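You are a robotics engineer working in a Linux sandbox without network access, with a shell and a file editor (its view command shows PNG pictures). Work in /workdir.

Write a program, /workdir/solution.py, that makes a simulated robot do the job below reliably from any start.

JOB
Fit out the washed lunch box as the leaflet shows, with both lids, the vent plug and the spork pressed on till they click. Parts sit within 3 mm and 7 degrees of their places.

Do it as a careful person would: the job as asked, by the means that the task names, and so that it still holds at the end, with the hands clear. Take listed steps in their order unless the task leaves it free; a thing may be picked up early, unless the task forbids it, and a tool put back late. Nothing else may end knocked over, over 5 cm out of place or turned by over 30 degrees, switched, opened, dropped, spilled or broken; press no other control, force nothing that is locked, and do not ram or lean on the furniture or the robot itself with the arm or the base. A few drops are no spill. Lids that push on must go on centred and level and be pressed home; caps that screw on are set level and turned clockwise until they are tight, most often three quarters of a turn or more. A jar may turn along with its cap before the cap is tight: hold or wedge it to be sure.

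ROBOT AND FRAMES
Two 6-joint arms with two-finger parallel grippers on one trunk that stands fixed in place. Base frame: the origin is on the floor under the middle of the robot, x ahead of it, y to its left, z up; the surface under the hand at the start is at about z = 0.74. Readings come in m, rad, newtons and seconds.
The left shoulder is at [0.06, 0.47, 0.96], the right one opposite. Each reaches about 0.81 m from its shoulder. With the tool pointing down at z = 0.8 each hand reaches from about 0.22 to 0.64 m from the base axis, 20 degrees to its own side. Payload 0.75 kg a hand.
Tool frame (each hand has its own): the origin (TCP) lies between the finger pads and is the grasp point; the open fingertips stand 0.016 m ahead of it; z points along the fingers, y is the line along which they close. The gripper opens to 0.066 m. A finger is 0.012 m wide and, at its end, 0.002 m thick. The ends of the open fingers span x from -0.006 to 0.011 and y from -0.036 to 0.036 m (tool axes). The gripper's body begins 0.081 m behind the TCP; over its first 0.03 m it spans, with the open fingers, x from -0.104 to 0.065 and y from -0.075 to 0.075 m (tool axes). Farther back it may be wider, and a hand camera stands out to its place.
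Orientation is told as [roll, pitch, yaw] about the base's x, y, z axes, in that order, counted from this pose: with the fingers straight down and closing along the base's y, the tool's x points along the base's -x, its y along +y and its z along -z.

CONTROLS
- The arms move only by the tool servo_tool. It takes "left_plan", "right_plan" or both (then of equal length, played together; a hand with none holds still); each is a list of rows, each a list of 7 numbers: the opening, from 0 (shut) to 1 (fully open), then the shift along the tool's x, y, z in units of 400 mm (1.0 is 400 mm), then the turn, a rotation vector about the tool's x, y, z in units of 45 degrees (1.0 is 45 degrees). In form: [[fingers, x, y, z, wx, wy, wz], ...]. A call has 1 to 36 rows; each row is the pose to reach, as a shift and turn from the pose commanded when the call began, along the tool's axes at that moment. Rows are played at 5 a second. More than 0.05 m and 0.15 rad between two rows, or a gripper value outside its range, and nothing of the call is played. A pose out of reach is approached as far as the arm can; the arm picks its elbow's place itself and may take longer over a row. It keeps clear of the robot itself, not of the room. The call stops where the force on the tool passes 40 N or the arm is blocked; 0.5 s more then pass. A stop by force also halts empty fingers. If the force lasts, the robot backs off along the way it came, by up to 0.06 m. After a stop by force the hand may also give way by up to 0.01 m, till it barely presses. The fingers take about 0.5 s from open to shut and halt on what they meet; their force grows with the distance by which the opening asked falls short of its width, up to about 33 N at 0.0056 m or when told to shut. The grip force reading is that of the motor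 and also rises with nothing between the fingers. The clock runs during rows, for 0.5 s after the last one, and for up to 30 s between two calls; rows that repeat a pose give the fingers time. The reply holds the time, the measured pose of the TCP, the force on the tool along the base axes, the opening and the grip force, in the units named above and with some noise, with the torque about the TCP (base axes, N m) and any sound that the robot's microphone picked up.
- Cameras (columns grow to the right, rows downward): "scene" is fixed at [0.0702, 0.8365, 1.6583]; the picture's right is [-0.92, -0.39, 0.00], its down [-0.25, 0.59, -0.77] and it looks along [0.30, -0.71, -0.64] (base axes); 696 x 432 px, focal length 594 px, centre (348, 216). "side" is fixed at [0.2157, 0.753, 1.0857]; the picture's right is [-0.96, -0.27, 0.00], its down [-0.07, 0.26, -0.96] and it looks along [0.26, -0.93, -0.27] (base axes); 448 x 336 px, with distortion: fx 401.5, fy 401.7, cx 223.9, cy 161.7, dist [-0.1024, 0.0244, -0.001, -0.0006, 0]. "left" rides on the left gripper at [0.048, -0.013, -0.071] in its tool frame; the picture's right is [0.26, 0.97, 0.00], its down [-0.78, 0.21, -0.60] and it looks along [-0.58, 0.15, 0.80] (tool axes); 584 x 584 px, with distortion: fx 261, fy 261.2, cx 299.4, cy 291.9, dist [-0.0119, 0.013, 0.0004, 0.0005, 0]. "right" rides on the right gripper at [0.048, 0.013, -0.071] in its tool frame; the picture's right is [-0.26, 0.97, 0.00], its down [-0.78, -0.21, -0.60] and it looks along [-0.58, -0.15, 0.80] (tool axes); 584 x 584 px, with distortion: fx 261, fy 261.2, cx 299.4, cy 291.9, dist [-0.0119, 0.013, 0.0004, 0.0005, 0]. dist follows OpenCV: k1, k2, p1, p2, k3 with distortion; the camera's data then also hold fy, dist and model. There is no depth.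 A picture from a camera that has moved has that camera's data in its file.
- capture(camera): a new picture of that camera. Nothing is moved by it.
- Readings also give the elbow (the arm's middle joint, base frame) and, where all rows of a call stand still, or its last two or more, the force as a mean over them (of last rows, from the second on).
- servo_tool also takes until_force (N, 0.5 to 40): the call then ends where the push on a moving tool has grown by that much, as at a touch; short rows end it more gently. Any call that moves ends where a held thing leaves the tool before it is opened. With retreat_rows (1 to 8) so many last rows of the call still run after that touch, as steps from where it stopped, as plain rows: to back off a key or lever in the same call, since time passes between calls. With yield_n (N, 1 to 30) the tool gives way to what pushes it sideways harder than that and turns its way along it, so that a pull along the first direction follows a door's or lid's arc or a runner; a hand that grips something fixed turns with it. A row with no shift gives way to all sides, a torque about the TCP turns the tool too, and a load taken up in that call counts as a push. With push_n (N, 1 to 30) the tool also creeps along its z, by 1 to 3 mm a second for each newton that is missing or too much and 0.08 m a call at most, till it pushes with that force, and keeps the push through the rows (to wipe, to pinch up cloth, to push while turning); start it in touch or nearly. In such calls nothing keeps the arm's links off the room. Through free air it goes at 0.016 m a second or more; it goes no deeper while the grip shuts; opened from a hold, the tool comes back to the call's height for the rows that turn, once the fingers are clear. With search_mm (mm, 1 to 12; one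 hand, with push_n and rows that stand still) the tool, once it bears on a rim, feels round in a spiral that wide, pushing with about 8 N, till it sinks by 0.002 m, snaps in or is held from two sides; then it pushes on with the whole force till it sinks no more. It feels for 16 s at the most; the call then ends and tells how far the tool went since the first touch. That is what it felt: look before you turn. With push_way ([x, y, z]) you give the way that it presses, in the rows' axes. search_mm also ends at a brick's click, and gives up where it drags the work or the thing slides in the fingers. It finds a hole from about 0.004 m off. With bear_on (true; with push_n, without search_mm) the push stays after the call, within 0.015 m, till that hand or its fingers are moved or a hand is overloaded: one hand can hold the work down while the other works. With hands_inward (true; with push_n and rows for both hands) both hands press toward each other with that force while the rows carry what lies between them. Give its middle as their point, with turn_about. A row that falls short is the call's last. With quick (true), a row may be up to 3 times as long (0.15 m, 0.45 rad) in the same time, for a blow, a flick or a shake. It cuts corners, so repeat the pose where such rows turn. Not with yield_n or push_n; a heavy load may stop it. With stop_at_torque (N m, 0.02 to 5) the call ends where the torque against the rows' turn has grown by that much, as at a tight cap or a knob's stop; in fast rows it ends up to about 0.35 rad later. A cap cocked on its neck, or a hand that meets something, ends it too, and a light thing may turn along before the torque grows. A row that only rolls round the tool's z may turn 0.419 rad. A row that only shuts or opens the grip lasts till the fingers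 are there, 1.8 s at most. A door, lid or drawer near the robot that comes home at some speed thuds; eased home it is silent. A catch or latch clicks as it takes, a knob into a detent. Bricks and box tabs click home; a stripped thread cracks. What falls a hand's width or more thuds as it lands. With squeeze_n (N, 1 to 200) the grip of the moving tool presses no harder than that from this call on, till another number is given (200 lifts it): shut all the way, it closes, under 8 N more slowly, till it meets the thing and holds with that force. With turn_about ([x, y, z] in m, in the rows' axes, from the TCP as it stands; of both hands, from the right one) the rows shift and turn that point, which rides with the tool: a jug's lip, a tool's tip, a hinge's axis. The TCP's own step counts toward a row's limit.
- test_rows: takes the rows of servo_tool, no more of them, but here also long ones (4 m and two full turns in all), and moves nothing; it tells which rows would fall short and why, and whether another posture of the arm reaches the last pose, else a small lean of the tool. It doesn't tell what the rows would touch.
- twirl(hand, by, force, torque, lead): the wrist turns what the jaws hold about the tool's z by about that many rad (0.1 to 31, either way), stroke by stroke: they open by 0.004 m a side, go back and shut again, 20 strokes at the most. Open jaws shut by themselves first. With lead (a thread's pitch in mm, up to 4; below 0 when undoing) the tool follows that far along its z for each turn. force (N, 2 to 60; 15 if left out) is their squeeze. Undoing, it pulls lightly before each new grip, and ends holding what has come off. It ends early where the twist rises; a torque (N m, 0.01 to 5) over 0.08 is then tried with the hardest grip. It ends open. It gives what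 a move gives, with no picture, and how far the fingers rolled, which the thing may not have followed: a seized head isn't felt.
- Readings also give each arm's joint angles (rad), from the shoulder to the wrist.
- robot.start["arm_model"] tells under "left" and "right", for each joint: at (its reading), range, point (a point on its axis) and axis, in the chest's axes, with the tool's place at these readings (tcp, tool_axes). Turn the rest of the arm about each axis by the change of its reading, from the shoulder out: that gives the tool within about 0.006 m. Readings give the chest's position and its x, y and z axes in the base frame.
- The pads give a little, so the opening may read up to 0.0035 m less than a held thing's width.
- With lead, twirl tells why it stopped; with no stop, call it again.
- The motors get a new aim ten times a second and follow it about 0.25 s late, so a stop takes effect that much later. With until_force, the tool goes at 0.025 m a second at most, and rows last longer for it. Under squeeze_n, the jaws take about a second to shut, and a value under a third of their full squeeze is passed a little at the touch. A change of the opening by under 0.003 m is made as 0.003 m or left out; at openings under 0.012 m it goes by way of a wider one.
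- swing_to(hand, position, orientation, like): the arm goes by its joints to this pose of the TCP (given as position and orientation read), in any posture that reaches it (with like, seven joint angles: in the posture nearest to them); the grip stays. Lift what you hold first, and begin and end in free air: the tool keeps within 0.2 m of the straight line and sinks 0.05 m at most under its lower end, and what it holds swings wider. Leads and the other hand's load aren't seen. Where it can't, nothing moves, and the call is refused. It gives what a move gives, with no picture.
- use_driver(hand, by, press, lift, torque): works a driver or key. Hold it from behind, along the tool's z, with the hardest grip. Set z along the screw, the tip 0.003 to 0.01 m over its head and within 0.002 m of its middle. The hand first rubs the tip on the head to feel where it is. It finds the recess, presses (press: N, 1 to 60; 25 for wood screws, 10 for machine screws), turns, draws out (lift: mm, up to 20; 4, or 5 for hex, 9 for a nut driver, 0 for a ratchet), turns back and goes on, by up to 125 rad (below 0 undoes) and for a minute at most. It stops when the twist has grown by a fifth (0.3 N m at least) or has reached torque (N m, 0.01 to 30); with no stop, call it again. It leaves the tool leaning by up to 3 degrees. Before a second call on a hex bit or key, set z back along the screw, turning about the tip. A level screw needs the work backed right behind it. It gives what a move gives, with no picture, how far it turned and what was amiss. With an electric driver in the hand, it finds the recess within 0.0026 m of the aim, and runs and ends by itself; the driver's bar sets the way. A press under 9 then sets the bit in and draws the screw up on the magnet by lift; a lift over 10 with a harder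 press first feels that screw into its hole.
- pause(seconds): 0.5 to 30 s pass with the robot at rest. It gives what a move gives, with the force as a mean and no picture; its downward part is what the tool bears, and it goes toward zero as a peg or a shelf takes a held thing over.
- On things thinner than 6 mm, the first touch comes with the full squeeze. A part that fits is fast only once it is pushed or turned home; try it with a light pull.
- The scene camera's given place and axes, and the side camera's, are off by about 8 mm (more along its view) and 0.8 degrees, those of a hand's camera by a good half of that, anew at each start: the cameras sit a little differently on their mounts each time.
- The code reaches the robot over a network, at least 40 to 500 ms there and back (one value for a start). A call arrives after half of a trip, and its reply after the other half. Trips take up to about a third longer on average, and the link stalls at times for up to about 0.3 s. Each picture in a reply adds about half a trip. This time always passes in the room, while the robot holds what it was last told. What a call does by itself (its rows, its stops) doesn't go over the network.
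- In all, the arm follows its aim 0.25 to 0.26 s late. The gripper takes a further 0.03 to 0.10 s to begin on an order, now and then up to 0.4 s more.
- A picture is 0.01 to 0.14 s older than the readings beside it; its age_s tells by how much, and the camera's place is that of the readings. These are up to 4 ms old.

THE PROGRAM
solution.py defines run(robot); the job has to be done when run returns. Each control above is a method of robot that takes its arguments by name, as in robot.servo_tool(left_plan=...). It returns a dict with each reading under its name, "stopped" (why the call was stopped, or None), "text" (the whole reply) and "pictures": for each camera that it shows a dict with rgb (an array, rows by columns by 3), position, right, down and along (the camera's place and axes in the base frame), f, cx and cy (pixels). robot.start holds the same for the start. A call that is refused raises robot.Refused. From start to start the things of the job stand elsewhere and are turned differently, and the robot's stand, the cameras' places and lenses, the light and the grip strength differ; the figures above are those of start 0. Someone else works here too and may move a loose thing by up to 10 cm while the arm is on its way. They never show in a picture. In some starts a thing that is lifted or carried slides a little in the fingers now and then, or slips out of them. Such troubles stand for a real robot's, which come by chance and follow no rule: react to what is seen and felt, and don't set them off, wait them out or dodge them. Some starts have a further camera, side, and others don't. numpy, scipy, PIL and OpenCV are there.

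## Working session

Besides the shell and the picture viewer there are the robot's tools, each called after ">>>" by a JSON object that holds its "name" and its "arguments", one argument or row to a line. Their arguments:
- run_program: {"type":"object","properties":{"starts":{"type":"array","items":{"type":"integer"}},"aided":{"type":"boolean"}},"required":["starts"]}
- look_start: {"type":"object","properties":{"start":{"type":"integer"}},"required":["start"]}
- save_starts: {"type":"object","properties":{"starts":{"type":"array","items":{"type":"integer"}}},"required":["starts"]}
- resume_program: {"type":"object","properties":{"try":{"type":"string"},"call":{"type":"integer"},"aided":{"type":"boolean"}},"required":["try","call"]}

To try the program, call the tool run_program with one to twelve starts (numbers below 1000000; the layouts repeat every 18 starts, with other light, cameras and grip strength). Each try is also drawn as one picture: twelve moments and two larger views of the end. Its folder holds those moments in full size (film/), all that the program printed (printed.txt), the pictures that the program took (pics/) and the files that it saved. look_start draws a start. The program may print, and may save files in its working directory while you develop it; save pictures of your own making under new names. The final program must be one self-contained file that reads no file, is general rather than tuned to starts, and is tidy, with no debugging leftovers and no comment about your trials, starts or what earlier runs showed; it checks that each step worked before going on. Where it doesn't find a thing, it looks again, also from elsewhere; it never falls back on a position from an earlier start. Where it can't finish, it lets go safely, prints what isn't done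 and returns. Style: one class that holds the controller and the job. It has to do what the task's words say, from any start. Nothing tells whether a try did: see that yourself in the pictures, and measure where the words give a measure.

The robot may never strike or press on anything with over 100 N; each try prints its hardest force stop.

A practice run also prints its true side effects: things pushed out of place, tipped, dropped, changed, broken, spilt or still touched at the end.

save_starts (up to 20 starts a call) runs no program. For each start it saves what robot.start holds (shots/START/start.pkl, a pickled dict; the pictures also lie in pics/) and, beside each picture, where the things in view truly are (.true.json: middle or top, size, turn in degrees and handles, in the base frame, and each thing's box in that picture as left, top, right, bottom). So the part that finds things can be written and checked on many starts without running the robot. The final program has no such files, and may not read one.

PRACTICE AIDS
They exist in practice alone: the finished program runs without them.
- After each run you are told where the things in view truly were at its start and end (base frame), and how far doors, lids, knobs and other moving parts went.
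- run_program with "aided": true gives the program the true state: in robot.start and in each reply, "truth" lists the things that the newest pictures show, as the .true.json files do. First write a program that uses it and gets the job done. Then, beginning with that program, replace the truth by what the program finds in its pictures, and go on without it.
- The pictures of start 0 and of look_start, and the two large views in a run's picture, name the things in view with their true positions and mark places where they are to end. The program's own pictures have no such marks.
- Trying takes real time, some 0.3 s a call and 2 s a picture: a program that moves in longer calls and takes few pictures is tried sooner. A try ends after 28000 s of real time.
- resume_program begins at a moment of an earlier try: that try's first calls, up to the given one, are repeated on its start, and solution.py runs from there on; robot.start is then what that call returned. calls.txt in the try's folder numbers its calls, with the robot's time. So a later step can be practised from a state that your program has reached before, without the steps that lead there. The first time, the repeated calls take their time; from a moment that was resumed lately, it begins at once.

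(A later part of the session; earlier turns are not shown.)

View /workdir/view/a.png

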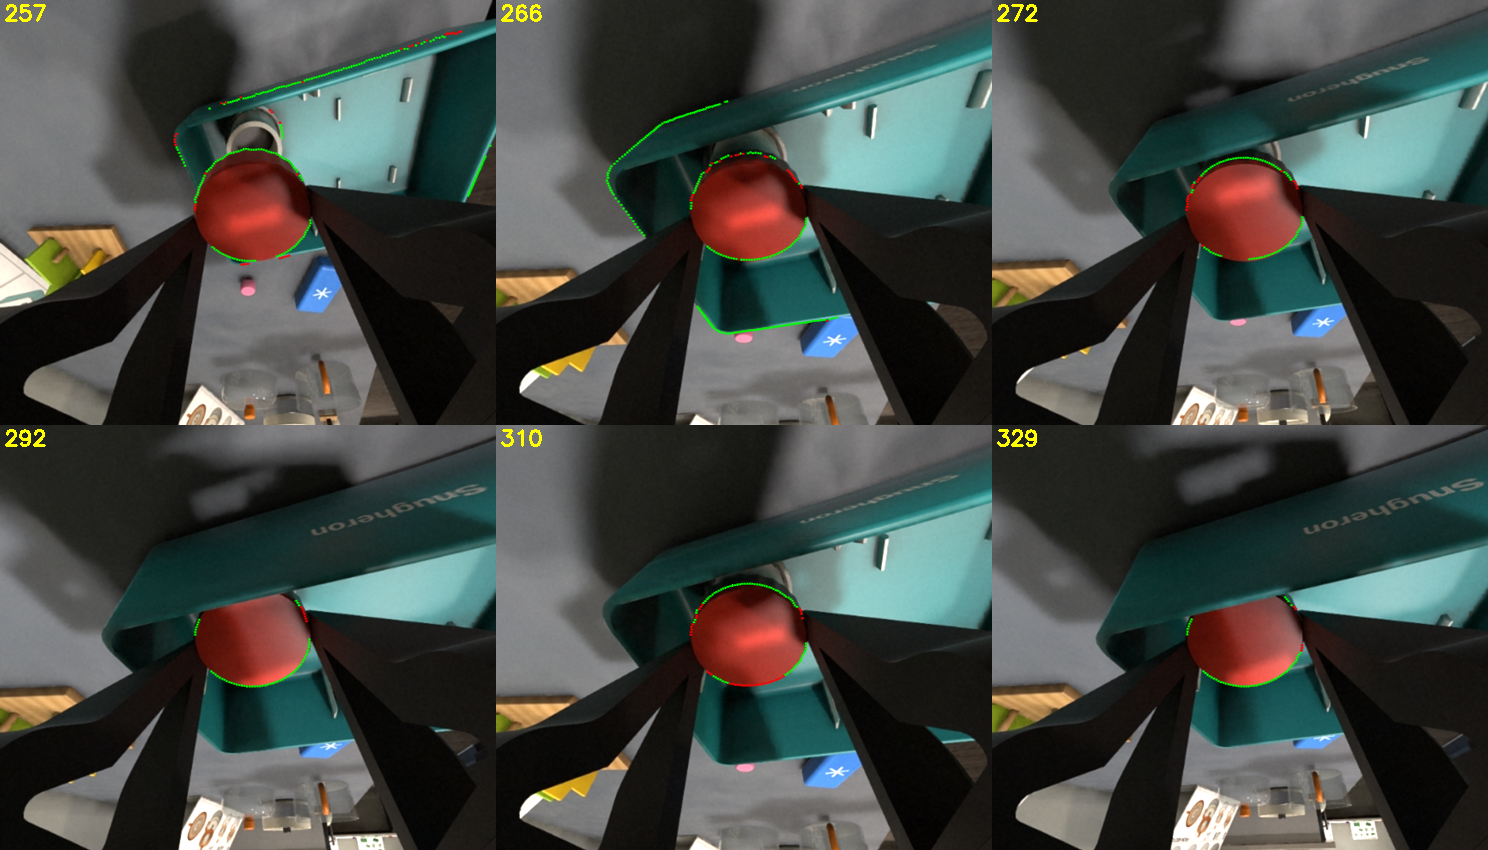

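```bash
cd /workdir; ls; wc -l src/*; cat src/a_head.py src/b_shapes.py src/b2_const.py
```

```text
pics
runs
shots
solution.py
src
start0
tools
view
  215 src/a_head.py
   20 src/b2_const.py
   93 src/b_shapes.py
  460 src/c_core.py
  196 src/d_survey.py
  221 src/e_plan.py
  274 src/f_hand.py
  108 src/g_job.py
 1587 total
"""Fit out the lunch box as its leaflet shows.

Poses are 4 x 4 matrices in metres. The shapes of the things are given in millimetres, in frames
at the middle of their undersides. The hand cameras fit these shapes to the pictures; the same
fits tell how far the arms truly are from their readings.
"""
from copy import copy
from types import SimpleNamespace

import cv2
import numpy as np
from numpy.linalg import inv, norm
from scipy.optimize import least_squares

MM = 0.001
DEG = np.pi / 180
TABLE = 0.74
HANDS = ("left", "right")

# ---------------------------------------------------------------- geometry


def turn(vector):
    """Rotation matrices of rotation vectors."""
    vector = np.asarray(vector, float)
    angle = norm(vector, axis=-1)[..., None, None]
    cross = np.cross(np.eye(3), vector[..., None, :])
    return (np.eye(3) + np.sinc(angle / np.pi) * cross
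            + 0.5 * np.sinc(angle / (2 * np.pi)) ** 2 * cross @ cross)


def turn_of(matrix):
    """Rotation vector of a rotation by less than half a turn."""
    axis = 0.5 * (matrix[[2, 0, 1], [1, 2, 0]] - matrix[[1, 2, 0], [2, 0, 1]])
    return axis / np.sinc(np.arctan2(norm(axis), 0.5 * (np.trace(matrix) - 1)) / np.pi)


def about(axis, angle):
    """Rotation about the x (0), y (1) or z (2) axis."""
    return turn(np.multiply.outer(angle, np.eye(3)[axis]))


def frame(rotation=np.eye(3), position=(0, 0, 0)):
    shape = np.broadcast_shapes(np.shape(rotation)[:-2], np.shape(position)[:-1])
    pose = np.zeros(shape + (4, 4))
    pose[..., :3, :3], pose[..., :3, 3], pose[..., 3, 3] = rotation, position, 1
    return pose


def level(x, y, z=TABLE, yaw=0.0):
    return frame(about(2, yaw), np.stack(np.broadcast_arrays(x, y, z), -1))


def nudge(step):
    """Pose of a shift and a rotation vector."""
    return frame(turn(step[3:]), step[:3])


def step_of(pose):
    return np.r_[pose[:3, 3], turn_of(pose[:3, :3])]


def raised(pose, height):
    return frame(position=(0, 0, height)) @ pose


def apply(pose, points):
    return points @ np.swapaxes(pose[..., :3, :3], -1, -2) + pose[..., None, :3, 3]


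def yaw_of(pose):
    return np.arctan2(pose[..., 1, 0], pose[..., 0, 0])


def lean_of(pose):
    return np.arccos(np.clip(pose[..., 2, 2], -1, 1))


def flatten(pose, z=None):
    return level(pose[0, 3], pose[1, 3], pose[2, 3] if z is None else z, yaw_of(pose))


def wrap(angle):
    return (angle + np.pi) % (2 * np.pi) - np.pi


def ramp(value, low, high):
    return np.clip((value - low) / (high - low), 0, 1)


# ---------------------------------------------------------------- arms

SHOULDER = {"left": np.array([0.06, 0.47, 0.96]), "right": np.array([0.06, -0.47, 0.96])}
UPPER_ARM, UPPER_BEND, FOREARM, WRIST_TO_TOOL = np.hypot(0.3, 0.06), np.arctan2(0.06, 0.3), 0.3, 0.1997
JOINT_LOW = np.array([-1.6, -1.1, 0.42, -1.7, 0.25, -2.75])
JOINT_HIGH = np.array([1.6, 1.195, 3.0, 1.7, 2.1, 2.75])
STIFFNESS = np.array([80.0, 390, 320, 45, 105, 50])
CORRECTION = np.array([4, 0.01, 0.01, 5, 6, 10]) / 1000
DOWN = np.diag([-1.0, 1, -1])
FULL_OPENING = 0.066
PAD = np.array([0.0034, 0, 0.016])      # middle of the fingertips in the tool frame


def tool_pose(hand, joints):
    """Waist, shoulder, elbow, forearm roll, wrist pitch and tool roll to the tool's pose."""
    q = np.moveaxis(joints, -1, 0)
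    waist = about(2, q[0])
    forearm = waist @ about(1, q[1] + q[2])
    tool = forearm @ about(2, q[3]) @ about(1, q[4]) @ about(2, q[5])
    upper = waist @ about(1, q[1] + UPPER_BEND)
    return frame(tool, SHOULDER[hand] + UPPER_ARM * upper[..., 2] + FOREARM * forearm[..., 2]
                 + WRIST_TO_TOOL * tool[..., 2])


def joints_of(hand, pose):
    """Inverse of tool_pose; out of reach the elbow comes out nearly straight."""
    x, y, z = np.moveaxis(pose[..., :3, 3] - WRIST_TO_TOOL * pose[..., :3, 2] - SHOULDER[hand], -1, 0)
    bend = (x * x + y * y + z * z - UPPER_ARM ** 2 - FOREARM ** 2) / (2 * UPPER_ARM * FOREARM)
    waist, elbow = np.arctan2(y, x), np.arccos(np.clip(bend, -1, 0.98))
    shoulder = (np.arctan2(np.hypot(x, y), z)
                - np.arctan2(FOREARM * np.sin(elbow), UPPER_ARM + FOREARM * np.cos(elbow)))
    wrist = about(1, -shoulder - elbow) @ about(2, -waist) @ pose[..., :3, :3]
    return np.stack([waist, shoulder - UPPER_BEND, elbow + UPPER_BEND,
                     np.arctan2(wrist[..., 1, 2], wrist[..., 0, 2]), lean_of(wrist),
                     np.arctan2(wrist[..., 2, 1], -wrist[..., 2, 0])], -1)


def jacobian(hand, joints, point):
    """Shift of a point of the tool, and its turn, by each joint."""
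    pose, moved = tool_pose(hand, joints), tool_pose(hand, joints + 1e-6 * np.eye(6))
    return np.array([np.r_[(each - pose)[:3] @ np.r_[point, 1], turn_of(each[:3, :3] @ pose[:3, :3].T)]
                     for each in moved]).T / 1e-6


def pointing(yaw, lean=0.0, toward=0.0):
    """Tool down and turned by yaw, with the fingertips then leant toward an azimuth."""
    return about(2, toward) @ about(1, -lean) @ about(2, yaw - toward) @ DOWN


def finger(opening, side, part):
    """Corners of a finger's tapered end, or of its root, in the tool frame."""
    sections = {"end": ((16, -1.6, 8.3, 0, 1.8), (-24, -15.4, 16.6, 3.6, 18.4)),
                "shank": ((-24, -15.4, 16.6, 1, 18.4), (-45, -21, 22, 1, 26)),
                "root": ((-33, 10, 19, 0, 21), (-40, 10, 25, 0, 23), (-47, -21, 28, 0, 26),
                         (-62, -21, 28, 0, 34))}[part]
    return np.array([(x * MM, side * (opening / 2 + y * MM), z * MM) for z, x0, x1, y0, y1 in sections
                     for x in (x0, x1) for y in (y0, y1)])


def grid(x, y, z):
    return np.stack(np.meshgrid(x, y, z), -1).reshape(-1, 3) * MM


GRIPPER_BODY = np.vstack([grid(np.linspace(-104, 65, 10), np.linspace(-75, 75, 9), -81),
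                          grid((45, 65), (-30, -10, 10, 30), -60), grid((-104, 65), (-75, 0, 75), (-111, -135))])


def gripper(opening):
    """Points on the gripper's underside, and how much room each needs."""
    corners = np.array([finger(opening, side, part) for side in (-1, 1) for part in ("end", "shank")])
    points = np.linspace(corners[:, :4], corners[:, 4:], 7)
    points = np.linspace(points[..., :2, :], points[..., 2:, :], 3).reshape(-1, 3)
    return np.vstack([points, GRIPPER_BODY]), np.r_[np.zeros(len(points)), np.full(len(GRIPPER_BODY), 0.008)]


# ---------------------------------------------------------------- shapes

# hue, its tolerance (degrees), and the saturations between which a pixel comes to count
COLOURS = {"teal": (180, 18, 0.1, 0.5), "pale teal": (176, 26, 0.09, 0.2),
           "green": (72, 16, 0.4, 0.6), "yellow": (44, 7.5, 0.55, 0.7),
           "blue": (215, 14, 0.25, 0.45), "red": (5, 9, 0.35, 0.55),
           "orange": (24, 9, 0.5, 0.66), "wood": (31, 9, 0.25, 0.4), "pink": (343, 12, 0.17, 0.32)}


def circle(radius, z, x=0, y=0):
    angle = np.linspace(0, 2 * np.pi, 40, endpoint=False)
    return np.c_[x + radius * np.cos(angle), y + radius * np.sin(angle), np.full(40, z)] * MM


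def rounded(half_x, half_y, radius, z, x=0, y=0):
    angle = (np.arange(4)[:, None] + np.linspace(0, 1, 5)).ravel() * np.pi / 2
    corner = np.repeat([(1, 1), (-1, 1), (-1, -1), (1, -1)], 5, 0) * (half_x - radius, half_y - radius)
    return np.c_[corner + radius * np.c_[np.cos(angle), np.sin(angle)] + (x, y), np.full(20, z)] * MM


def pillow(half_x, half_y, radius, low, high, x=0):
    """A block with all its edges rounded."""
    return np.vstack([rounded(half_x - radius * (1 - c), half_y - radius * (1 - c), radius * c, z, x)
                      for c, s in ((1, 0), (0.87, 0.5), (0.5, 0.87), (0.02, 1))
                      for z in (low + radius * (1 - s), high - radius * (1 - s))])


def block(x, y, z):
    """Corners of a block from its ranges."""
    return np.array([(a, b, c) for a in x for b in y for c in z], float) * MM


def lump(colour, *points):
    """A convex piece, seen by its outline."""
    return SimpleNamespace(colour=colour, points=np.vstack(points), hole=False)


def hole(colour, *points):
    """A convex piece or an opening, seen by the colour round it."""
    return SimpleNamespace(colour=colour, points=np.vstack(points), hole=True)


def shape(pieces, solids, symmetry, glass=()):
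    """Solids are blocks that hide and obstruct, glass only obstructs; symmetry is the least turn
    that changes nothing."""
    bounds = np.array([(solid.min(0), solid.max(0)) for solid in (*solids, *glass)])
    turns = frame(about(2, np.arange(0, 360, symmetry or 15) * DEG))
    return SimpleNamespace(pieces=pieces, solids=bounds, opaque=bounds[:len(solids)], symmetry=symmetry, turns=turns,
                           size=bounds[:, 1].max(0) - bounds[:, 0].min(0))


def divider(colour, half, *ribs):
    plate = block((-half, half), (-1.5, 1.5), (0, 36))
    tab = np.vstack([block((-17, 17), (-1.5, 1.5), (36,)), block((-13, 13), (-1.5, 1.5), (48,))])
    return shape([lump(colour, piece) for piece in (plate, tab, *ribs)], [plate, tab, *ribs],
                 360 if ribs else 180)


SHAPES = {
    "box": shape(
        [lump("teal", rounded(93, 59, 9.8, 60), rounded(93, 59, 9.5, 4.8)),
         hole("teal", circle(23.2, 11.8, 49, -29), circle(23.2, 4, 49, -29))],
        [block((-93, 93), y, (0, 60)) for y in ((-59, -56.5), (56.5, 59))]
        + [block(x, (-59, 59), (0, 60)) for x in ((-93, -90.5), (90.5, 93))]
        + [block((2, 14), y, (0, 45)) for y in ((-57, -50), (50, 57))] + [block((84, 91), (-6, 6), (0, 45))], 360),
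    "pot": shape([lump("white", circle(19, 40)), hole("white", circle(16, 40))],
                 [block((-19, 19), (-19, 19), (0, 40))], 0),
    "pot lid": shape([lump("red", circle(22.5, 0), circle(22.5, 12))],
                     [block((-21, 21), (-21, 21), (0, 12))], 0),
    "long divider": divider("green", 55.5, block((-4.5, 4.5), (-7.5, -1.5), (0, 36))),
    "short divider": divider("yellow", 39.5),
    "ice pack": shape([lump("blue", pillow(21, 47, 4, 0, 22))], [block((-21, 21), (-47, 47), (0, 22))], 180),
    "lid": shape(
        [lump("teal", rounded(36, 6.9, 3.5, 11.5), pillow(36, 6.9, 3.7, 26, 34)),
         lump("teal", circle(10, 10, 0, 36), circle(10, 18.4, 0, 36))]
        + [lump("teal", block((x - 4.9, x + 4.9), (-36 + 7.6 * side, -36 + 10 * side), (10, 16.2)))
           for x in (-48, 8) for side in (-1, 1)]
        + [lump("teal", block((71.2 * side, 74 * side), (-43, -29), (10, 16))) for side in (-1, 1)]
        + [lump("pale teal", block((-80, 80), (51.1 * side, 55.6 * side), (5.8,))) for side in (-1, 1)]
        + [lump("pale teal", block((85.1 * side, 89.6 * side), (-46, 46), (5.8,))) for side in (-1, 1)],
        [block((-36, 36), (-7, 7), (10, 34)), block((-7, 7), (29, 43), (10, 18))], 360,
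        glass=[block((-95, 95), (-61, 61), (6, 10))]),
    "plug": shape([lump("pink", circle(10, 8.7), circle(10, 20)), lump("pink", circle(3.5, 0), circle(5.5, 2), circle(5.5, 9))],
                  [block((-10, 10), (-10, 10), (9, 20))], 0),
    "spork": shape(
        [lump("orange", pillow(48.3, 6.4, 3.1, 4.8, 11.5, -21.7)),
         lump("orange", *(block((x,), (-y, y), z) for x, y, z in (
             (24.3, 6.5, (0, 7.3)), (38, 14.6, (1,)), (51, 15.9, (3.5,)), (70, 12.2, (2.5,)))))],
        [block((-70, 25), (-6.4, 6.4), (5, 11)), block((25, 70), (-16, 16), (0, 6))], 360),
    "rack": shape([lump("wood", block((-62, 62), (-45, 45), (0, 10)))],
                  [block((-62, 62), (-45, 45), (0, 10))], 180),
}
VEILED_BOX = [lump("tint", SHAPES["box"].pieces[0].points)]


def pinches(*spots):
    """Tool poses that pinch a thing at (x, y, z), closing across a yaw, with every lean."""
    leans = np.arange(-45, 46, 5) * DEG
    return np.concatenate([frame(pointing(yaw * DEG, leans, yaw * DEG), np.array(spot) * MM)
                           for *spot, yaw in spots]) @ frame(position=(0, 0, 0.003) - PAD)


def handling(width, gap, release, *spots):
    """How wide a thing is at its grips, and how much wider the fingers open to take it and to let it go."""
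    return SimpleNamespace(width=width * MM, gap=gap * MM, release=release * MM, grips=pinches(*spots))


HANDLING = {
    "box": handling(2.5, 16, 9, *((x, y, 44, yaw) for x in (-40, -16, 34) for y in (-57.8, 57.8) for yaw in (0, 180)),
                    *((x, y, 44, yaw) for x, y in ((-91.8, 0), (91.8, 26)) for yaw in (-90, 90))),
    "pot": handling(38, 16, 8, (0, 0, 26, 0)),
    "pot lid": handling(45, 14, 8, (0, 0, 5.5, 0)),
    "long divider": handling(9, 16, 8, (0, -3, 27, 0), (0, -3, 27, 180)),
    "short divider": handling(3, 16, 9, (0, 0, 35, 0)),
    "ice pack": handling(42, 14, 5, (0, 0, 12, 90)),
    "lid": handling(14, 16, 10, (0, 0, 18, 0), (0, 0, 18, 180)),
    "plug": handling(20, 16, 8, (0, 0, 14, 0)),
    "spork": handling(13, 14, 8, (-14, 0, 6.5, 0), (-14, 0, 6.5, 180)),
}
TAB = handling(30, 18, 14, (0, 0, 43, 90))      # a divider by the ends of its tab, to tow the rack


def seat(host, x, y, z, yaw, stops, within, skew=0, drop=0, clicks=False):
    """A part's place in its host; the heights above it at which it is lined up, and under which it
    has entered. A part as long as its gap passes the rim skewed. One for whose grip there is no room
    is let go in its guides, and drops."""
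    return SimpleNamespace(host=host, pose=level(x * MM, y * MM, z * MM, yaw * DEG), stops=np.array(stops) * MM,
                           within=within * MM, skew=skew * DEG, drop=drop * MM, clicks=clicks)


# in the leaflet's order
SEATS = {
    "pot": seat("box", 49, -29, 4, 0, (66, 16), 4),
    "pot lid": seat("pot", 0, 0, 32, 0, (35, 16), 4, clicks=True),
    "long divider": seat("box", 8, 0, 4, 90, (64, 51), 18, skew=16, drop=9),
    "short divider": seat("box", 50, 0, 4, 0, (64, 52), 22, skew=20, drop=13),
    "ice pack": seat("box", -43, 0, 4, 0, (66, 18), 4),
    "lid": seat("box", 0, 0, 54.5, 0, (45, 14), 4, clicks=True),
    "plug": seat("lid", 0, 36, 10, 0, (30, 14), 7.2, clicks=True),
    "spork": seat("lid", 0, -36, 10, 0, (30, 15), 5, clicks=True),
}
DIVIDERS = ("long divider", "short divider")
SMALL_PARTS = ("pot", "pot lid", "ice pack", "plug")
ROW_UNITS = np.array([0.4] * 3 + [np.pi / 4] * 3)
MOUNT_SPREAD = np.array([3 * MM, 3 * MM, 7 * MM, 0.4 * DEG, 0.4 * DEG, 0.4 * DEG])
MOUNT_FLOOR = np.array([0.3 * MM, 0.3 * MM, 0.4 * MM, 0.12 * DEG, 0.12 * DEG, 0.12 * DEG])
ERROR_SPREAD = np.r_[np.array([1.2, 0.4, 0.4, 4, 2.5, 0.8]) * DEG, 6 * MM, 6 * MM, 4 * MM, MOUNT_SPREAD]
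SIGHTING_FLOOR = np.array([0.4 * MM, 0.4 * MM, 0.4 * MM, 0.15 * DEG, 0.15 * DEG, 0.15 * DEG])
STANDING = np.array([10 * MM, 10 * MM, 0.7 * MM, 0.3 * DEG, 0.3 * DEG, 10 * DEG])
LOOSE = np.array([20 * MM, 20 * MM, 20 * MM, 5 * DEG, 5 * DEG, 10 * DEG])

FEET = {"long divider": (0.01,), "short divider": (0.01,), "spork": (0.012, 0)}
WORKSPACE = np.array([(0.2, -0.62), (0.74, 0.48)])
CALIBRATION_VIEWS = ((0, 10, 0.2), (-80, 20, 0.2), (-140, 10, 0.24), (140, 25, 0.24), (70, 10, 0.2), (0, 35, 0.22))
SAFE_HEIGHT = 0.9
LEAFLET_SLOPE = 0.4
PARKED = {hand: frame(pointing(0), (0.36, SHOULDER[hand][1], 1.02)) for hand in HANDS}
LIFT = 0.03
ROOM = {"rack": 0.012, "lid": 0.012, "long divider": 0.012, "short divider": 0.012}
IN_HAND = np.array([0.4 * MM, 0.3 * MM, 0.3 * MM, 0.3 * DEG, 0.3 * DEG, 0.3 * DEG])
SEATED = np.array([1.5 * MM, 1.5 * MM, 0.5 * MM, 0.2 * DEG, 0.2 * DEG, 2 * DEG])
SLIPPED = np.array([1.2 * MM, 0.6 * MM, 0.8 * MM, 0.6 * DEG, 1.2 * DEG, 0.7 * DEG])
ROW6 = np.array([MM] * 3 + [DEG] * 3)  #dev
```

```bash
cd /workdir; cat src/c_core.py
```

```text
class LunchBoxJob:
    def __init__(self, robot):
        self.robot = robot
        self.reading = robot.start
        self.arms = {hand: self.new_arm(hand) for hand in HANDS}
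        self.where = {}             # last known poses of the loose things
        self.feet = {}              # how high above the table they rest
        self.fitted = {}            # poses of the fitted parts in the box
        self.sightings = []         # poses of the box in the hand cameras, for the calibration
        self.snaps = 0              # clicks heard so far
        self.clicked = set()        # parts that were heard to click home
        self.leaflet = self.table_edge = self.rack_home = None

    def note(self, *words):  #dev
        print(f"[{len(self.robot.calls)}]", *(np.round(w / (ROW6 if len(w) == 6 else MM), 1) if isinstance(w, np.ndarray) else round(w, 2) if isinstance(w, float) else w for w in words))  #dev

    def new_arm(self, hand):
        """Errors are 6 joint offsets, a shift of the shoulder and 6 of the camera's mount."""
        pose = self.read_pose(hand)
        return SimpleNamespace(
            aim=joints_of(hand, pose), goal=pose, opening=self.reading[hand + "_width"], held=None, grip=None, choice=None,
            mount=inv(pose) @ self.picture_pose(self.robot.start["pictures"][hand]),
            cast=np.ones(3, np.float32), errors=np.zeros(15), mount_seen=np.zeros(6), mount_weight=np.diag(1 / MOUNT_SPREAD))

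    # ------------------------------------------------------------ readings and true poses

    def read_pose(self, hand):
        roll, pitch, yaw = self.reading[hand + "_orientation"]
        return frame(about(2, yaw) @ about(1, pitch) @ about(0, roll) @ DOWN, self.reading[hand + "_position"])

    @staticmethod
    def picture_pose(picture):
        u, _, v = np.linalg.svd(np.stack([picture["right"], picture["down"], picture["along"]], 1))
        return frame(u @ v, picture["position"])

    def true_pose(self, hand, joints, errors=None):
        errors = self.arms[hand].errors if errors is None else errors
        return frame(position=errors[6:9]) @ tool_pose(hand, joints + errors[:6])

    def joints_for(self, hand, pose):
        """The joint readings at which the tool truly has this pose."""
        errors = self.arms[hand].errors
        return joints_of(hand, frame(position=-errors[6:9]) @ pose) - errors[:6]

    def joints(self, hand):
        return joints_of(hand, self.read_pose(hand))

    def tool(self, hand):
        return self.true_pose(hand, self.joints(hand))

    def camera(self, view):
        arm = self.arms[view.hand]
        return self.true_pose(view.hand, view.joints) @ arm.mount @ nudge(arm.errors[9:])

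    def slack(self, hand, pose):
        """How far the joints stay from their limits; negative out of reach."""
        joints = self.joints_for(hand, pose)
        return np.minimum(joints - JOINT_LOW, JOINT_HIGH - joints).min(-1)

    # ------------------------------------------------------------ motion

    def play(self, hand, path, opening=None, **options):
        """Command a list of joint positions; tells whether it ran to its end."""
        arm = self.arms[hand]
        arm.opening = arm.opening if opening is None else opening
        for first in range(0, len(path), 36):
            batch = np.array(path[first:first + 36])
            rows = [[min(arm.opening / FULL_OPENING, 1.0), *(step_of(step) / ROW_UNITS).tolist()]
                    for step in inv(tool_pose(hand, arm.aim)) @ tool_pose(hand, batch)]
            self.reading = self.robot.servo_tool(**{hand + "_plan": rows}, **options)
            self.snaps += self.reading["text"].count("snap")
            if "heard" in self.reading["text"]: self.note(self.reading["text"][self.reading["text"].index("heard"):])  #dev
            arm.aim = batch[-1]
            if self.reading["stopped"]:
                self.note("STOPPED", self.reading["stopped"])  #dev
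                arm.aim, arm.goal = self.joints(hand), self.tool(hand)
                if arm.held and "left the tool" in self.reading["stopped"]:
                    raise RuntimeError(f"the {arm.held} slipped out of the fingers")
                return False
        return True

    def follow(self, hand, waypoints, stride=0.04, **options):
        """Go through joint positions in rows that are short enough, and come to rest."""
        path = [self.arms[hand].aim]
        for waypoint in waypoints:
            line = tool_pose(hand, np.linspace(path[-1], waypoint, 9))
            steps = np.array([step_of(step) for step in inv(line[:-1]) @ line[1:]])
            rows = 8 * max(norm(steps[:, :3], axis=1).max() / stride, norm(steps[:, 3:], axis=1).max() / 0.135)
            path += list(np.linspace(path[-1], waypoint, int(rows) + 2)[1:])
        return self.play(hand, path[1:] + path[-1:], **options)

    @staticmethod
    def lag(hand, joints, direction):
        """How far the joints trail their aims when they move this way; most where they lift the arm."""
        lever = norm(tool_pose(hand, joints)[:2, 3] - SHOULDER[hand][:2])
        return (np.array([0, 0.003 + 0.033 * lever, 0.008, 0, 0.002, 0])
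                - np.sign(direction) * np.array([0.002, 0.005 + 0.021 * lever, 0.005, 0.002, 0.002, 0.002]))

    def move(self, hand, *goals):
        """Go by the joints through free air."""
        arm, waypoints = self.arms[hand], []
        last = self.joints(hand)
        lag = np.clip(last - arm.aim, self.lag(hand, last, 1), self.lag(hand, last, -1))
        for goal in goals:
            joints = self.joints_for(hand, goal)
            lag = lag + ramp(abs(joints - last), 0.002, 0.008) * (self.lag(hand, joints, joints - last) - lag)
            waypoints.append(joints - lag)
            last = joints
        arm.goal = goals[-1]
        return self.follow(hand, waypoints)

    def rise(self, hand, height, steer=0):
        """Go straight up or down from where the tool is, taking up the joints' play first."""
        arm, now, tool = self.arms[hand], self.joints(hand), self.tool(hand)
        heights = np.linspace(0, height, 2 + int(abs(height) / 0.012))
        path = self.joints_for(hand, np.array([raised(tool, each) for each in heights]))
        way = np.sign(path[-1] - path[0]) * (abs(path[-1] - path[0]) > 0.002)
        play = way * np.maximum(way * (now - self.lag(hand, now, way) - arm.aim) - 0.002, 0)
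        return self.follow(hand, arm.aim + steer + play + path[int(abs(play).max() < 0.005):] - path[0])

    def relax(self, hand):
        """Stop pushing, and stay."""
        arm, now = self.arms[hand], self.joints(hand)
        arm.goal = self.tool(hand)
        self.follow(hand, [now - self.lag(hand, now, 0)])

    def working_point(self, hand):
        """The middle of the held thing's underside, or else of the fingertips, in the tool frame."""
        arm = self.arms[hand]
        return inv(arm.grip)[:3, 3] if arm.held else PAD

    def miss(self, hand):
        """Shift of the working point and turn that would bring the tool to its goal, in base axes."""
        goal, tool = self.arms[hand].goal, self.tool(hand)
        return np.r_[(goal - tool)[:3] @ np.r_[self.working_point(hand), 1], turn_of(goal[:3, :3] @ tool[:3, :3].T)]

    def steering(self, hand):
        """The step of the waist and the wrist, which have little play, that brings the tool over its goal."""
        weights = 1 / np.array([0.2 * MM, 0.2 * MM, np.inf, 0.8 * DEG, 0.8 * DEG, 0.2 * DEG])
        slopes = weights[:, None] * jacobian(hand, self.joints(hand), self.working_point(hand))
        miss = self.miss(hand)
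        step = np.linalg.solve(slopes.T @ slopes + np.diag(CORRECTION ** -2), slopes.T @ (weights * miss))
        return np.clip(step, -0.025, 0.025) * (0.6 + 0.4 * ramp(norm(miss[:2]), 1.5 * MM, 4 * MM))

    def lower(self, hand, goal, tolerance, stride=0.015):
        """Come down onto a goal from straight above, steering on the way; false if the tool is held up."""
        arm, resting, behind = self.arms[hand], False, 0.0
        arm.goal, free = goal, min(self.reading[hand + "_wrist_force"][2], 3)
        for _ in range(40):
            miss = self.miss(hand)
            height, off = -miss[2], max(norm(miss[:2]), 0.1 * abs(miss[5])) / tolerance
            if height > 0.002 and off < 1.3 + height / 0.006:
                step = min(stride, max(height - 0.006, 0.003), height - 0.0005)
                if not self.rise(hand, -step, self.steering(hand)):
                    return False
                short, force = step - height - self.miss(hand)[2], self.reading[hand + "_wrist_force"][2]
                resting, behind = False, max(0.0, 0.8 * behind + short)
                self.note("    down", self.miss(hand), self.reading[hand + "_wrist_force"])  #dev
                if behind > 0.008 or (behind > 0.0025 and force > free + 4):
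                    return False
                free = force if behind < 0.001 else free
            elif off > 1:
                now, step = self.joints(hand), self.steering(hand)
                step[1:3] = 0 if resting else (now - self.lag(hand, now, 0) - arm.aim)[1:3]
                self.follow(hand, [arm.aim + step])
                resting, tolerance = True, 1.08 * tolerance
            else:
                break
        self.note("  lowered", _, self.miss(hand))  #dev
        return True

    def approach(self, hand, goal, tolerance, stride=0.015):
        """Get over a goal through free air, and come down onto it."""
        self.arms[hand].goal = goal
        miss = self.miss(hand)
        if norm(miss[:2]) > 0.005 or norm(miss[3:]) > 2.5 * DEG or miss[2] > 0.003:
            self.move(hand, self.within_reach(hand, raised(goal, max(0.01, -miss[2]))))
        return self.lower(hand, goal, tolerance, stride)

    def set_opening(self, hand, opening, **options):
        self.play(hand, [self.arms[hand].aim] * 2, opening, **options)
        return self.reading[hand + "_width"]

    # ------------------------------------------------------------ pictures

    def look(self, hand):
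        """A white-balanced picture of the hand's camera, with the fingers masked."""
        picture = self.robot.capture(camera=hand)["pictures"][hand]
        return self.view_of(hand, picture, self.reading[hand + "_width"])

    def view_of(self, hand, picture, opening):
        image = picture["rgb"].astype(np.float32)
        grey = image[::4, ::4].reshape(-1, 3)
        grey = grey[(np.ptp(grey, axis=1) < 0.25 * grey.max(1)) & (grey.min(1) > 40) & (grey.max(1) < 230)]
        if len(grey) > 2500:
            self.arms[hand].cast = np.median(grey / grey.mean(1, keepdims=True), 0)
        image = cv2.GaussianBlur(image / self.arms[hand].cast, (0, 0), 0.7)
        view = SimpleNamespace(
            hand=hand, image=image, hsv=cv2.cvtColor(image, cv2.COLOR_RGB2HSV), maps={}, opening=opening,
            joints=joints_of(hand, self.picture_pose(picture) @ inv(self.arms[hand].mount)),
            focal=np.array([picture["f"], picture.get("fy", picture["f"])]),
            centre=np.array([picture["cx"], picture["cy"]]) - 0.5, distortion=picture.get("dist", np.zeros(5)))
        self.mask_fingers(view)
        return view

    def mask_fingers(self, view):
        arm = self.arms[view.hand]
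        seen_from = inv(arm.mount @ nudge(arm.errors[9:]))
        fingers = [apply(seen_from, finger(view.opening, side, part))
                   for side in (-1, 1) for part in ("end", "shank", "root")]
        view.fingers = cv2.dilate(self.paint(view, fingers), np.ones((7, 7), np.uint8))

    @staticmethod
    def project(view, points):
        """Pixels of points in the camera's frame."""
        x, y = np.moveaxis(points[..., :2] / np.maximum(points[..., 2:], 0.004), -1, 0)
        k1, k2, p1, p2, k3 = view.distortion
        square = np.minimum(x * x + y * y, 3)
        radial = 1 + square * (k1 + square * (k2 + square * k3))
        return view.centre + view.focal * np.stack([x * radial + 2 * p1 * x * y + p2 * (square + 2 * x * x),
                                                    y * radial + 2 * p2 * x * y + p1 * (square + 2 * y * y)], -1)

    def ground(self, view, pixels, height):
        """Where the rays of these pixels meet a level plane."""
        camera = self.camera(view)
        rays = np.c_[(pixels - view.centre) / view.focal, np.ones(len(pixels))]
        for _ in range(2):
            rays[:, :2] += (pixels - self.project(view, rays)) / view.focal
        rays = rays @ camera[:3, :3].T
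        return camera[:3, 3] + rays * ((height - camera[2, 3]) / np.minimum(rays[:, 2:], -0.05))

    def paint(self, view, lumps):
        """Mask of convex point sets in the camera's frame."""
        mask = np.zeros(view.image.shape[:2], np.uint8)
        for points in lumps:
            corners = np.round(8 * self.project(view, points)).astype(np.int32)
            cv2.fillConvexPoly(mask, cv2.convexHull(corners), 1, shift=3)
        return mask

    @staticmethod
    def sample(image, pixels):
        pixels = pixels.astype(np.float32).reshape(len(pixels), -1, 2)
        return cv2.remap(image, pixels, None, cv2.INTER_LINEAR, borderMode=cv2.BORDER_REPLICATE)

    @staticmethod
    def colour_map(view, colour, lenient=False):
        """How well each pixel has this colour, from 0 to 1; lenient takes in shaded and blurred pixels."""
        if (colour, lenient) not in view.maps:
            hue, saturation, value = cv2.split(view.hsv)
            if colour == "white":
                around = cv2.morphologyEx(value, cv2.MORPH_OPEN, np.ones((13, 13), np.uint8))
                match = ramp(saturation, 0.33, 0.23) * (1 if lenient else ramp(value / (around + 5), 1.1, 1.4))
            else:
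                middle, tolerance, pale, full = COLOURS[colour]
                more, less = (12, 0.7) if lenient else (0, 1)
                match = (ramp(abs((hue - middle + 180) % 360 - 180) - more, 1.3 * tolerance, 0.7 * tolerance)
                         * ramp(saturation, less * pale, less * full) * ramp(saturation * value, 4, 9))
            view.maps[colour, lenient] = match.astype(np.float32)
        return view.maps[colour, lenient]

    # ------------------------------------------------------------ fitting shapes to pictures

    def outline(self, view, points, seen_from):
        """Points every few pixels along a convex piece's outline, their pixels and outward normals."""
        local = apply(seen_from, points)
        hull = cv2.convexHull(np.float32(1000 * local[:, :2] / np.maximum(local[:, 2:], 0.004)), returnPoints=False)
        corners = points[np.r_[hull[:, 0], hull[0]]]
        length = norm(np.diff(np.clip(self.project(view, apply(seen_from, corners)), -600, 1200), axis=0), axis=1)
        marks = np.r_[0, np.cumsum(length)]
        along = np.arange(1.5, marks[-1], 3.0)
        index = np.searchsorted(marks, along) - 1
        edge = corners[index + 1] - corners[index]
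        spots = corners[index] + edge * ((along - marks[index]) / length[index])[:, None]
        pixels = self.project(view, apply(seen_from, spots))
        tangent = self.project(view, apply(seen_from, spots + 0.01 * edge)) - pixels
        normals = tangent[:, ::-1] * (1, -1) / (norm(tangent, axis=1, keepdims=True) + 1e-12)
        inside = ((pixels > 5) & (pixels < np.array(view.image.shape[1::-1]) - 6)).all(1)
        inside &= apply(seen_from, spots)[:, 2] > 0.01
        return spots[inside], pixels[inside], normals[inside]

    def scene(self):
        """Poses of all things, the held ones too."""
        held = {arm.held: self.tool(hand) @ inv(arm.grip) for hand, arm in self.arms.items() if arm.held}
        things = {**self.where, **held}
        return {**things, **{name: things["box"] @ pose for name, pose in self.fitted.items()}}

    @staticmethod
    def hidden(eye, points, scene):
        """Which points lie behind a solid; a solid does not hide its own surface."""
        behind = np.zeros(len(points), bool)
        for name, pose in scene.items():
            low, high = SHAPES[name].opaque[:, None, 0] - MM, SHAPES[name].opaque[:, None, 1] + MM
            start, ends = apply(inv(pose), eye[None]), apply(inv(pose), points)
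            near, far = (low - start) / (ends - start + 1e-12), (high - start) / (ends - start + 1e-12)
            enters, leaves = np.minimum(near, far).max(-1), np.maximum(near, far).min(-1)
            behind |= ((enters < leaves) & (leaves > 0) & (leaves < 1)).any(0)
        return behind

    def find_edges(self, view, pixels, normals, colour, reach):
        """How far along each normal the colour ends, to a fraction of a pixel; nan where it does not."""
        steps = np.arange(-reach - 3, reach + 3.1, 0.5)
        line = pixels[:, None] + normals[:, None] * steps[:, None]
        profile, offsets, rows = self.sample(view.image, line), steps[6:-6], np.arange(len(pixels))
        closeness = np.exp(-0.5 * (offsets / reach) ** 2)

        def drop(values):
            return values[:, 4:-8] - values[:, 8:-4]

        if colour in COLOURS:
            match = sum(self.sample(self.colour_map(view, colour, lenient), line) for lenient in (False, True))
            score, least = (match[:, 1:-11] + match[:, 3:-9] - match[:, 9:-3] - match[:, 11:-1]) / 2, 0.35
            best = np.argmax(score * closeness, 1)
            contrast = profile[rows, best + 1] - profile[rows, best + 11]
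            slope = drop(np.einsum("nkc,nc->nk", profile, contrast - contrast.mean(1, keepdims=True)))
        else:
            shade = profile.mean(-1) + 15
            slope, least = -drop(shade) / shade[:, 6:-6], 0.06
            if colour == "white":
                slope = np.max([-slope, 0.6 * slope, -drop(self.sample(view.hsv[..., 1].copy(), line))], 0)
            elif colour == "tint":
                slope, least = drop(profile @ (-1, 0.5, 0.5) / shade), 0.012
            score, best = slope, np.argmax(slope * closeness, 1)
        peak = np.argmax(np.where(abs(offsets - offsets[best, None]) < 1.6, slope, -np.inf), 1)
        peak = np.clip(peak, 1, len(offsets) - 2)
        before, top, after = (slope[rows, peak + k] for k in (-1, 0, 1))
        offset = offsets[peak] + 0.5 * np.clip(0.5 * (before - after) / np.minimum(before - 2 * top + after, -1e-9), -1, 1)
        return np.where(score[rows, best] > least, offset, np.nan)

    def match(self, view, pieces, pose, reach, scene):
        """Visible outline points of the pieces, the edges found for them, their normals and pieces."""
        camera = self.camera(view)
        seen_from, found = inv(camera) @ pose, [np.zeros((0, 8))]
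        lumps = [apply(seen_from, piece.points) for piece in pieces if not piece.hole]
        body = self.paint(view, lumps).astype(np.float32)
        for number, piece in enumerate(pieces):
            spots, pixels, normals = self.outline(view, piece.points, seen_from)
            if not piece.colour or not len(spots):
                continue
            clear = ~self.hidden(camera[:3, 3], apply(pose, spots), scene)
            if piece.colour != "dark":
                clear &= self.sample(view.fingers, pixels)[:, 0] == 0
            if not piece.hole:
                clear &= self.sample(body, pixels + 2.5 * normals)[:, 0] < 0.5
            spots, pixels, normals = spots[clear], pixels[clear], normals[clear] * (-1 if piece.hole else 1)
            if len(spots):
                edges = pixels + normals * self.find_edges(view, pixels, normals, piece.colour, reach)[:, None]
                found.append(np.c_[spots, edges, normals, np.full(len(spots), number)])
        return np.split(np.vstack(found), [3, 5, 7], axis=1)

    def fit_pieces(self, view, pieces, pose, spread, scene, pivot=None, reaches=(8, 4, 2.5, 2.5)):
        """Refine a pose on the picture's edges. Spread is how far it may be off along and about
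        the pivot's axes. Support is the share of the visible outline that agrees with the result."""
        pivot = pose if pivot is None else pivot
        seen_from, inner, step = inv(self.camera(view)) @ pivot, inv(pivot) @ pose, np.zeros(6)
        for reach in reaches:
            spots, edges, normals, numbers = self.match(view, pieces, pivot @ nudge(step) @ inner, reach, scene)
            for _ in range(4):
                trials = np.array([seen_from @ nudge(step + d) @ inner for d in 1e-6 * np.eye(7, 6, -1)])
                misses = ((self.project(view, apply(trials, spots)) - edges) * normals).sum(-1)
                miss, slopes = np.nan_to_num(misses[0], nan=99), np.nan_to_num(misses[1:] - misses[0]) / 1e-6
                weight = 1 / (1 + (miss / max(0.7, reach / 3)) ** 2) ** 2
                weight /= 0.25 * max(1, weight.sum() / 60)
                information = slopes * weight @ slopes.T + np.diag(spread ** -2)
                step = step - np.linalg.solve(information, slopes @ (weight * miss) + step / spread ** 2)
        agrees = abs(miss) < 1.1
        return SimpleNamespace(pose=pivot @ nudge(step) @ inner, step=step, information=information,
                               doubt=np.sqrt(np.diag(inv(information))), count=int(agrees.sum()),
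                               support=agrees.sum() / (len(miss) + 2), agrees=agrees, numbers=numbers[:, 0],
                               edges=edges)

    def fit(self, view, name, pose, spread=None, **options):
        scene = {**self.scene(), name: pose}
        return self.fit_pieces(view, SHAPES[name].pieces, pose, STANDING if spread is None else spread,
                               scene, **options)

    def slide_over(self, view, name, pose, radius):
        """Shift a thing's silhouette over the picture; returns the best score and pose."""
        seen_from, pieces = inv(self.camera(view)) @ pose, SHAPES[name].pieces
        colour = pieces[0].colour
        lumps = [apply(seen_from, piece.points) for piece in pieces if not piece.hole and piece.colour == colour]
        body = self.paint(view, lumps)
        x, y, width, height = cv2.boundingRect(cv2.dilate(body, np.ones((9, 9), np.uint8)))
        if body.sum() < 30:
            return 0, pose
        holes = [apply(seen_from, piece.points) for piece in pieces if piece.hole]
        body = (body & ~self.paint(view, holes))[y:y + height, x:x + width]
        template = (1.7 * body - 0.7 * cv2.dilate(body, np.ones((7, 7), np.uint8))).astype(np.float32)
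        middle = apply(seen_from, pieces[0].points.mean(0, keepdims=True))
        pad = int(np.clip(radius * view.focal[0] / max(middle[0, 2], 0.03), 3, 80))
        evidence = np.pad((2 * ramp(self.colour_map(view, colour), 0.1, 0.6) - 1) * (1 - view.fingers), pad)
        scores = cv2.matchTemplate(evidence[y:y + height + 2 * pad, x:x + width + 2 * pad], template, cv2.TM_CCORR)
        _, score, _, corner = cv2.minMaxLoc(scores)
        pixel = self.project(view, middle)
        start, end = self.ground(view, np.vstack([pixel, pixel + np.array(corner) - pad]),
                                 pose[2, 3] + pieces[0].points[:, 2].mean())
        return score / abs(template).sum(), frame(position=end - start) @ pose

    def search(self, view, name, pose, radius, yaws=(0,), spread=None):
        """Fit a thing that may be off by this radius and by these turns."""
        guesses = [self.slide_over(view, name, pose @ frame(about(2, yaw)), radius) for yaw in yaws]
        best = self.slide_over(view, name, max(guesses, key=lambda guess: guess[0])[1], radius / 3)[1]
        return max((self.fit(view, name, guess, spread) for guess in (pose, best)), key=lambda fit: fit.count)

    # ------------------------------------------------------------ calibration

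    def calibrate_camera(self, views):
        """Tell where the camera sits on its mount from the outlines of the open fingers."""
        arm, opening = self.arms[views[0].hand], views[0].opening
        view = SimpleNamespace(**{**vars(views[0]), "image": np.mean([view.image for view in views], 0)})
        ends = [lump("dark", finger(opening, side, "end")) for side in (-1, 1)]
        shanks = [lump(None, finger(opening, side, "shank")) for side in (-1, 1)]
        seen_from, camera = inv(arm.mount), self.camera(view)
        spots, _, normals = map(np.vstack, zip(*(self.outline(view, end.points, seen_from) for end in ends)))
        spots, normals = spots[spots[:, 2] > -0.018][::2], normals[spots[:, 2] > -0.018][::2]
        shifts = np.mgrid[-8:9, -8:9, -18:19:2].reshape(3, -1).T * MM
        pixels, shade = self.project(view, apply(seen_from, spots) - shifts[:, None]), view.image.mean(-1)
        contrast = self.sample(shade, pixels + 2.5 * normals) - self.sample(shade, pixels - 2.5 * normals)
        tool = camera @ frame(position=-shifts[np.clip(contrast, -20, 20).mean(1).argmax()]) @ seen_from
        fit = self.fit_pieces(view, ends + shanks, tool, MOUNT_SPREAD, {}, pivot=camera, reaches=(4, 3, 2.5))
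        if fit.support > 0.55:
            arm.mount_weight = np.linalg.cholesky(inv(inv(fit.information) + np.diag(MOUNT_FLOOR ** 2))).T
            arm.mount_seen = arm.errors[9:] = step_of(seen_from @ inv(fit.pose) @ camera)
        for view in views:
            self.mask_fingers(view)

    def note_box(self, view, fit):
        """Keep a good sighting of the box on the table for the calibration."""
        if fit.support > 0.6 and fit.count > 80:
            self.sightings.append(SimpleNamespace(
                hand=view.hand, joints=view.joints, box=inv(self.camera(view)) @ fit.pose,
                doubt=np.hypot(2 * fit.doubt, SIGHTING_FLOOR)))

    def calibrate(self):
        """Find the arms' errors: in every sighting the box stands level on the table, and from one
        sighting to the next it stays where it is, unless somebody has moved it."""
        seen = self.sightings
        if not seen:
            return
        joints, boxes, doubt = (np.array([getattr(s, key) for s in seen]) for key in ("joints", "box", "doubt"))
        link_doubt = np.hypot(doubt[1:], doubt[:-1])[:, [0, 1, 5]]

        def misses(scaled):
            poses, priors = np.zeros_like(boxes), []
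            for hand, errors in zip(HANDS, scaled.reshape(2, -1) * ERROR_SPREAD):
                arm, own = self.arms[hand], np.array([s.hand == hand for s in seen])
                poses[own] = self.true_pose(hand, joints[own], errors) @ arm.mount @ nudge(errors[9:]) @ boxes[own]
                priors += [errors[:9] / ERROR_SPREAD[:9], arm.mount_weight @ (errors[9:] - arm.mount_seen)]
            unlevel = np.c_[poses[:, 2, 3] - TABLE, poses[:, 2, 1], poses[:, 2, 0]] / doubt[:, 2:5]
            moves = inv(poses[:-1]) @ poses[1:]
            moved = np.c_[moves[:, :2, 3], np.sin(2 * yaw_of(moves)) / 2] / link_doubt
            data = np.vstack([unlevel, moved])
            size = norm(data, axis=1, keepdims=True) / softness + 1e-9
            return np.concatenate([(data * np.sqrt(np.log1p(size ** 2)) / size).ravel()] + priors)

        scaled = np.concatenate([self.arms[hand].errors / ERROR_SPREAD for hand in HANDS])
        for softness in (10, 2):
            scaled = least_squares(misses, scaled, max_nfev=12).x
        for hand, errors in zip(HANDS, scaled.reshape(2, -1) * ERROR_SPREAD):
            self.arms[hand].errors = errors
```

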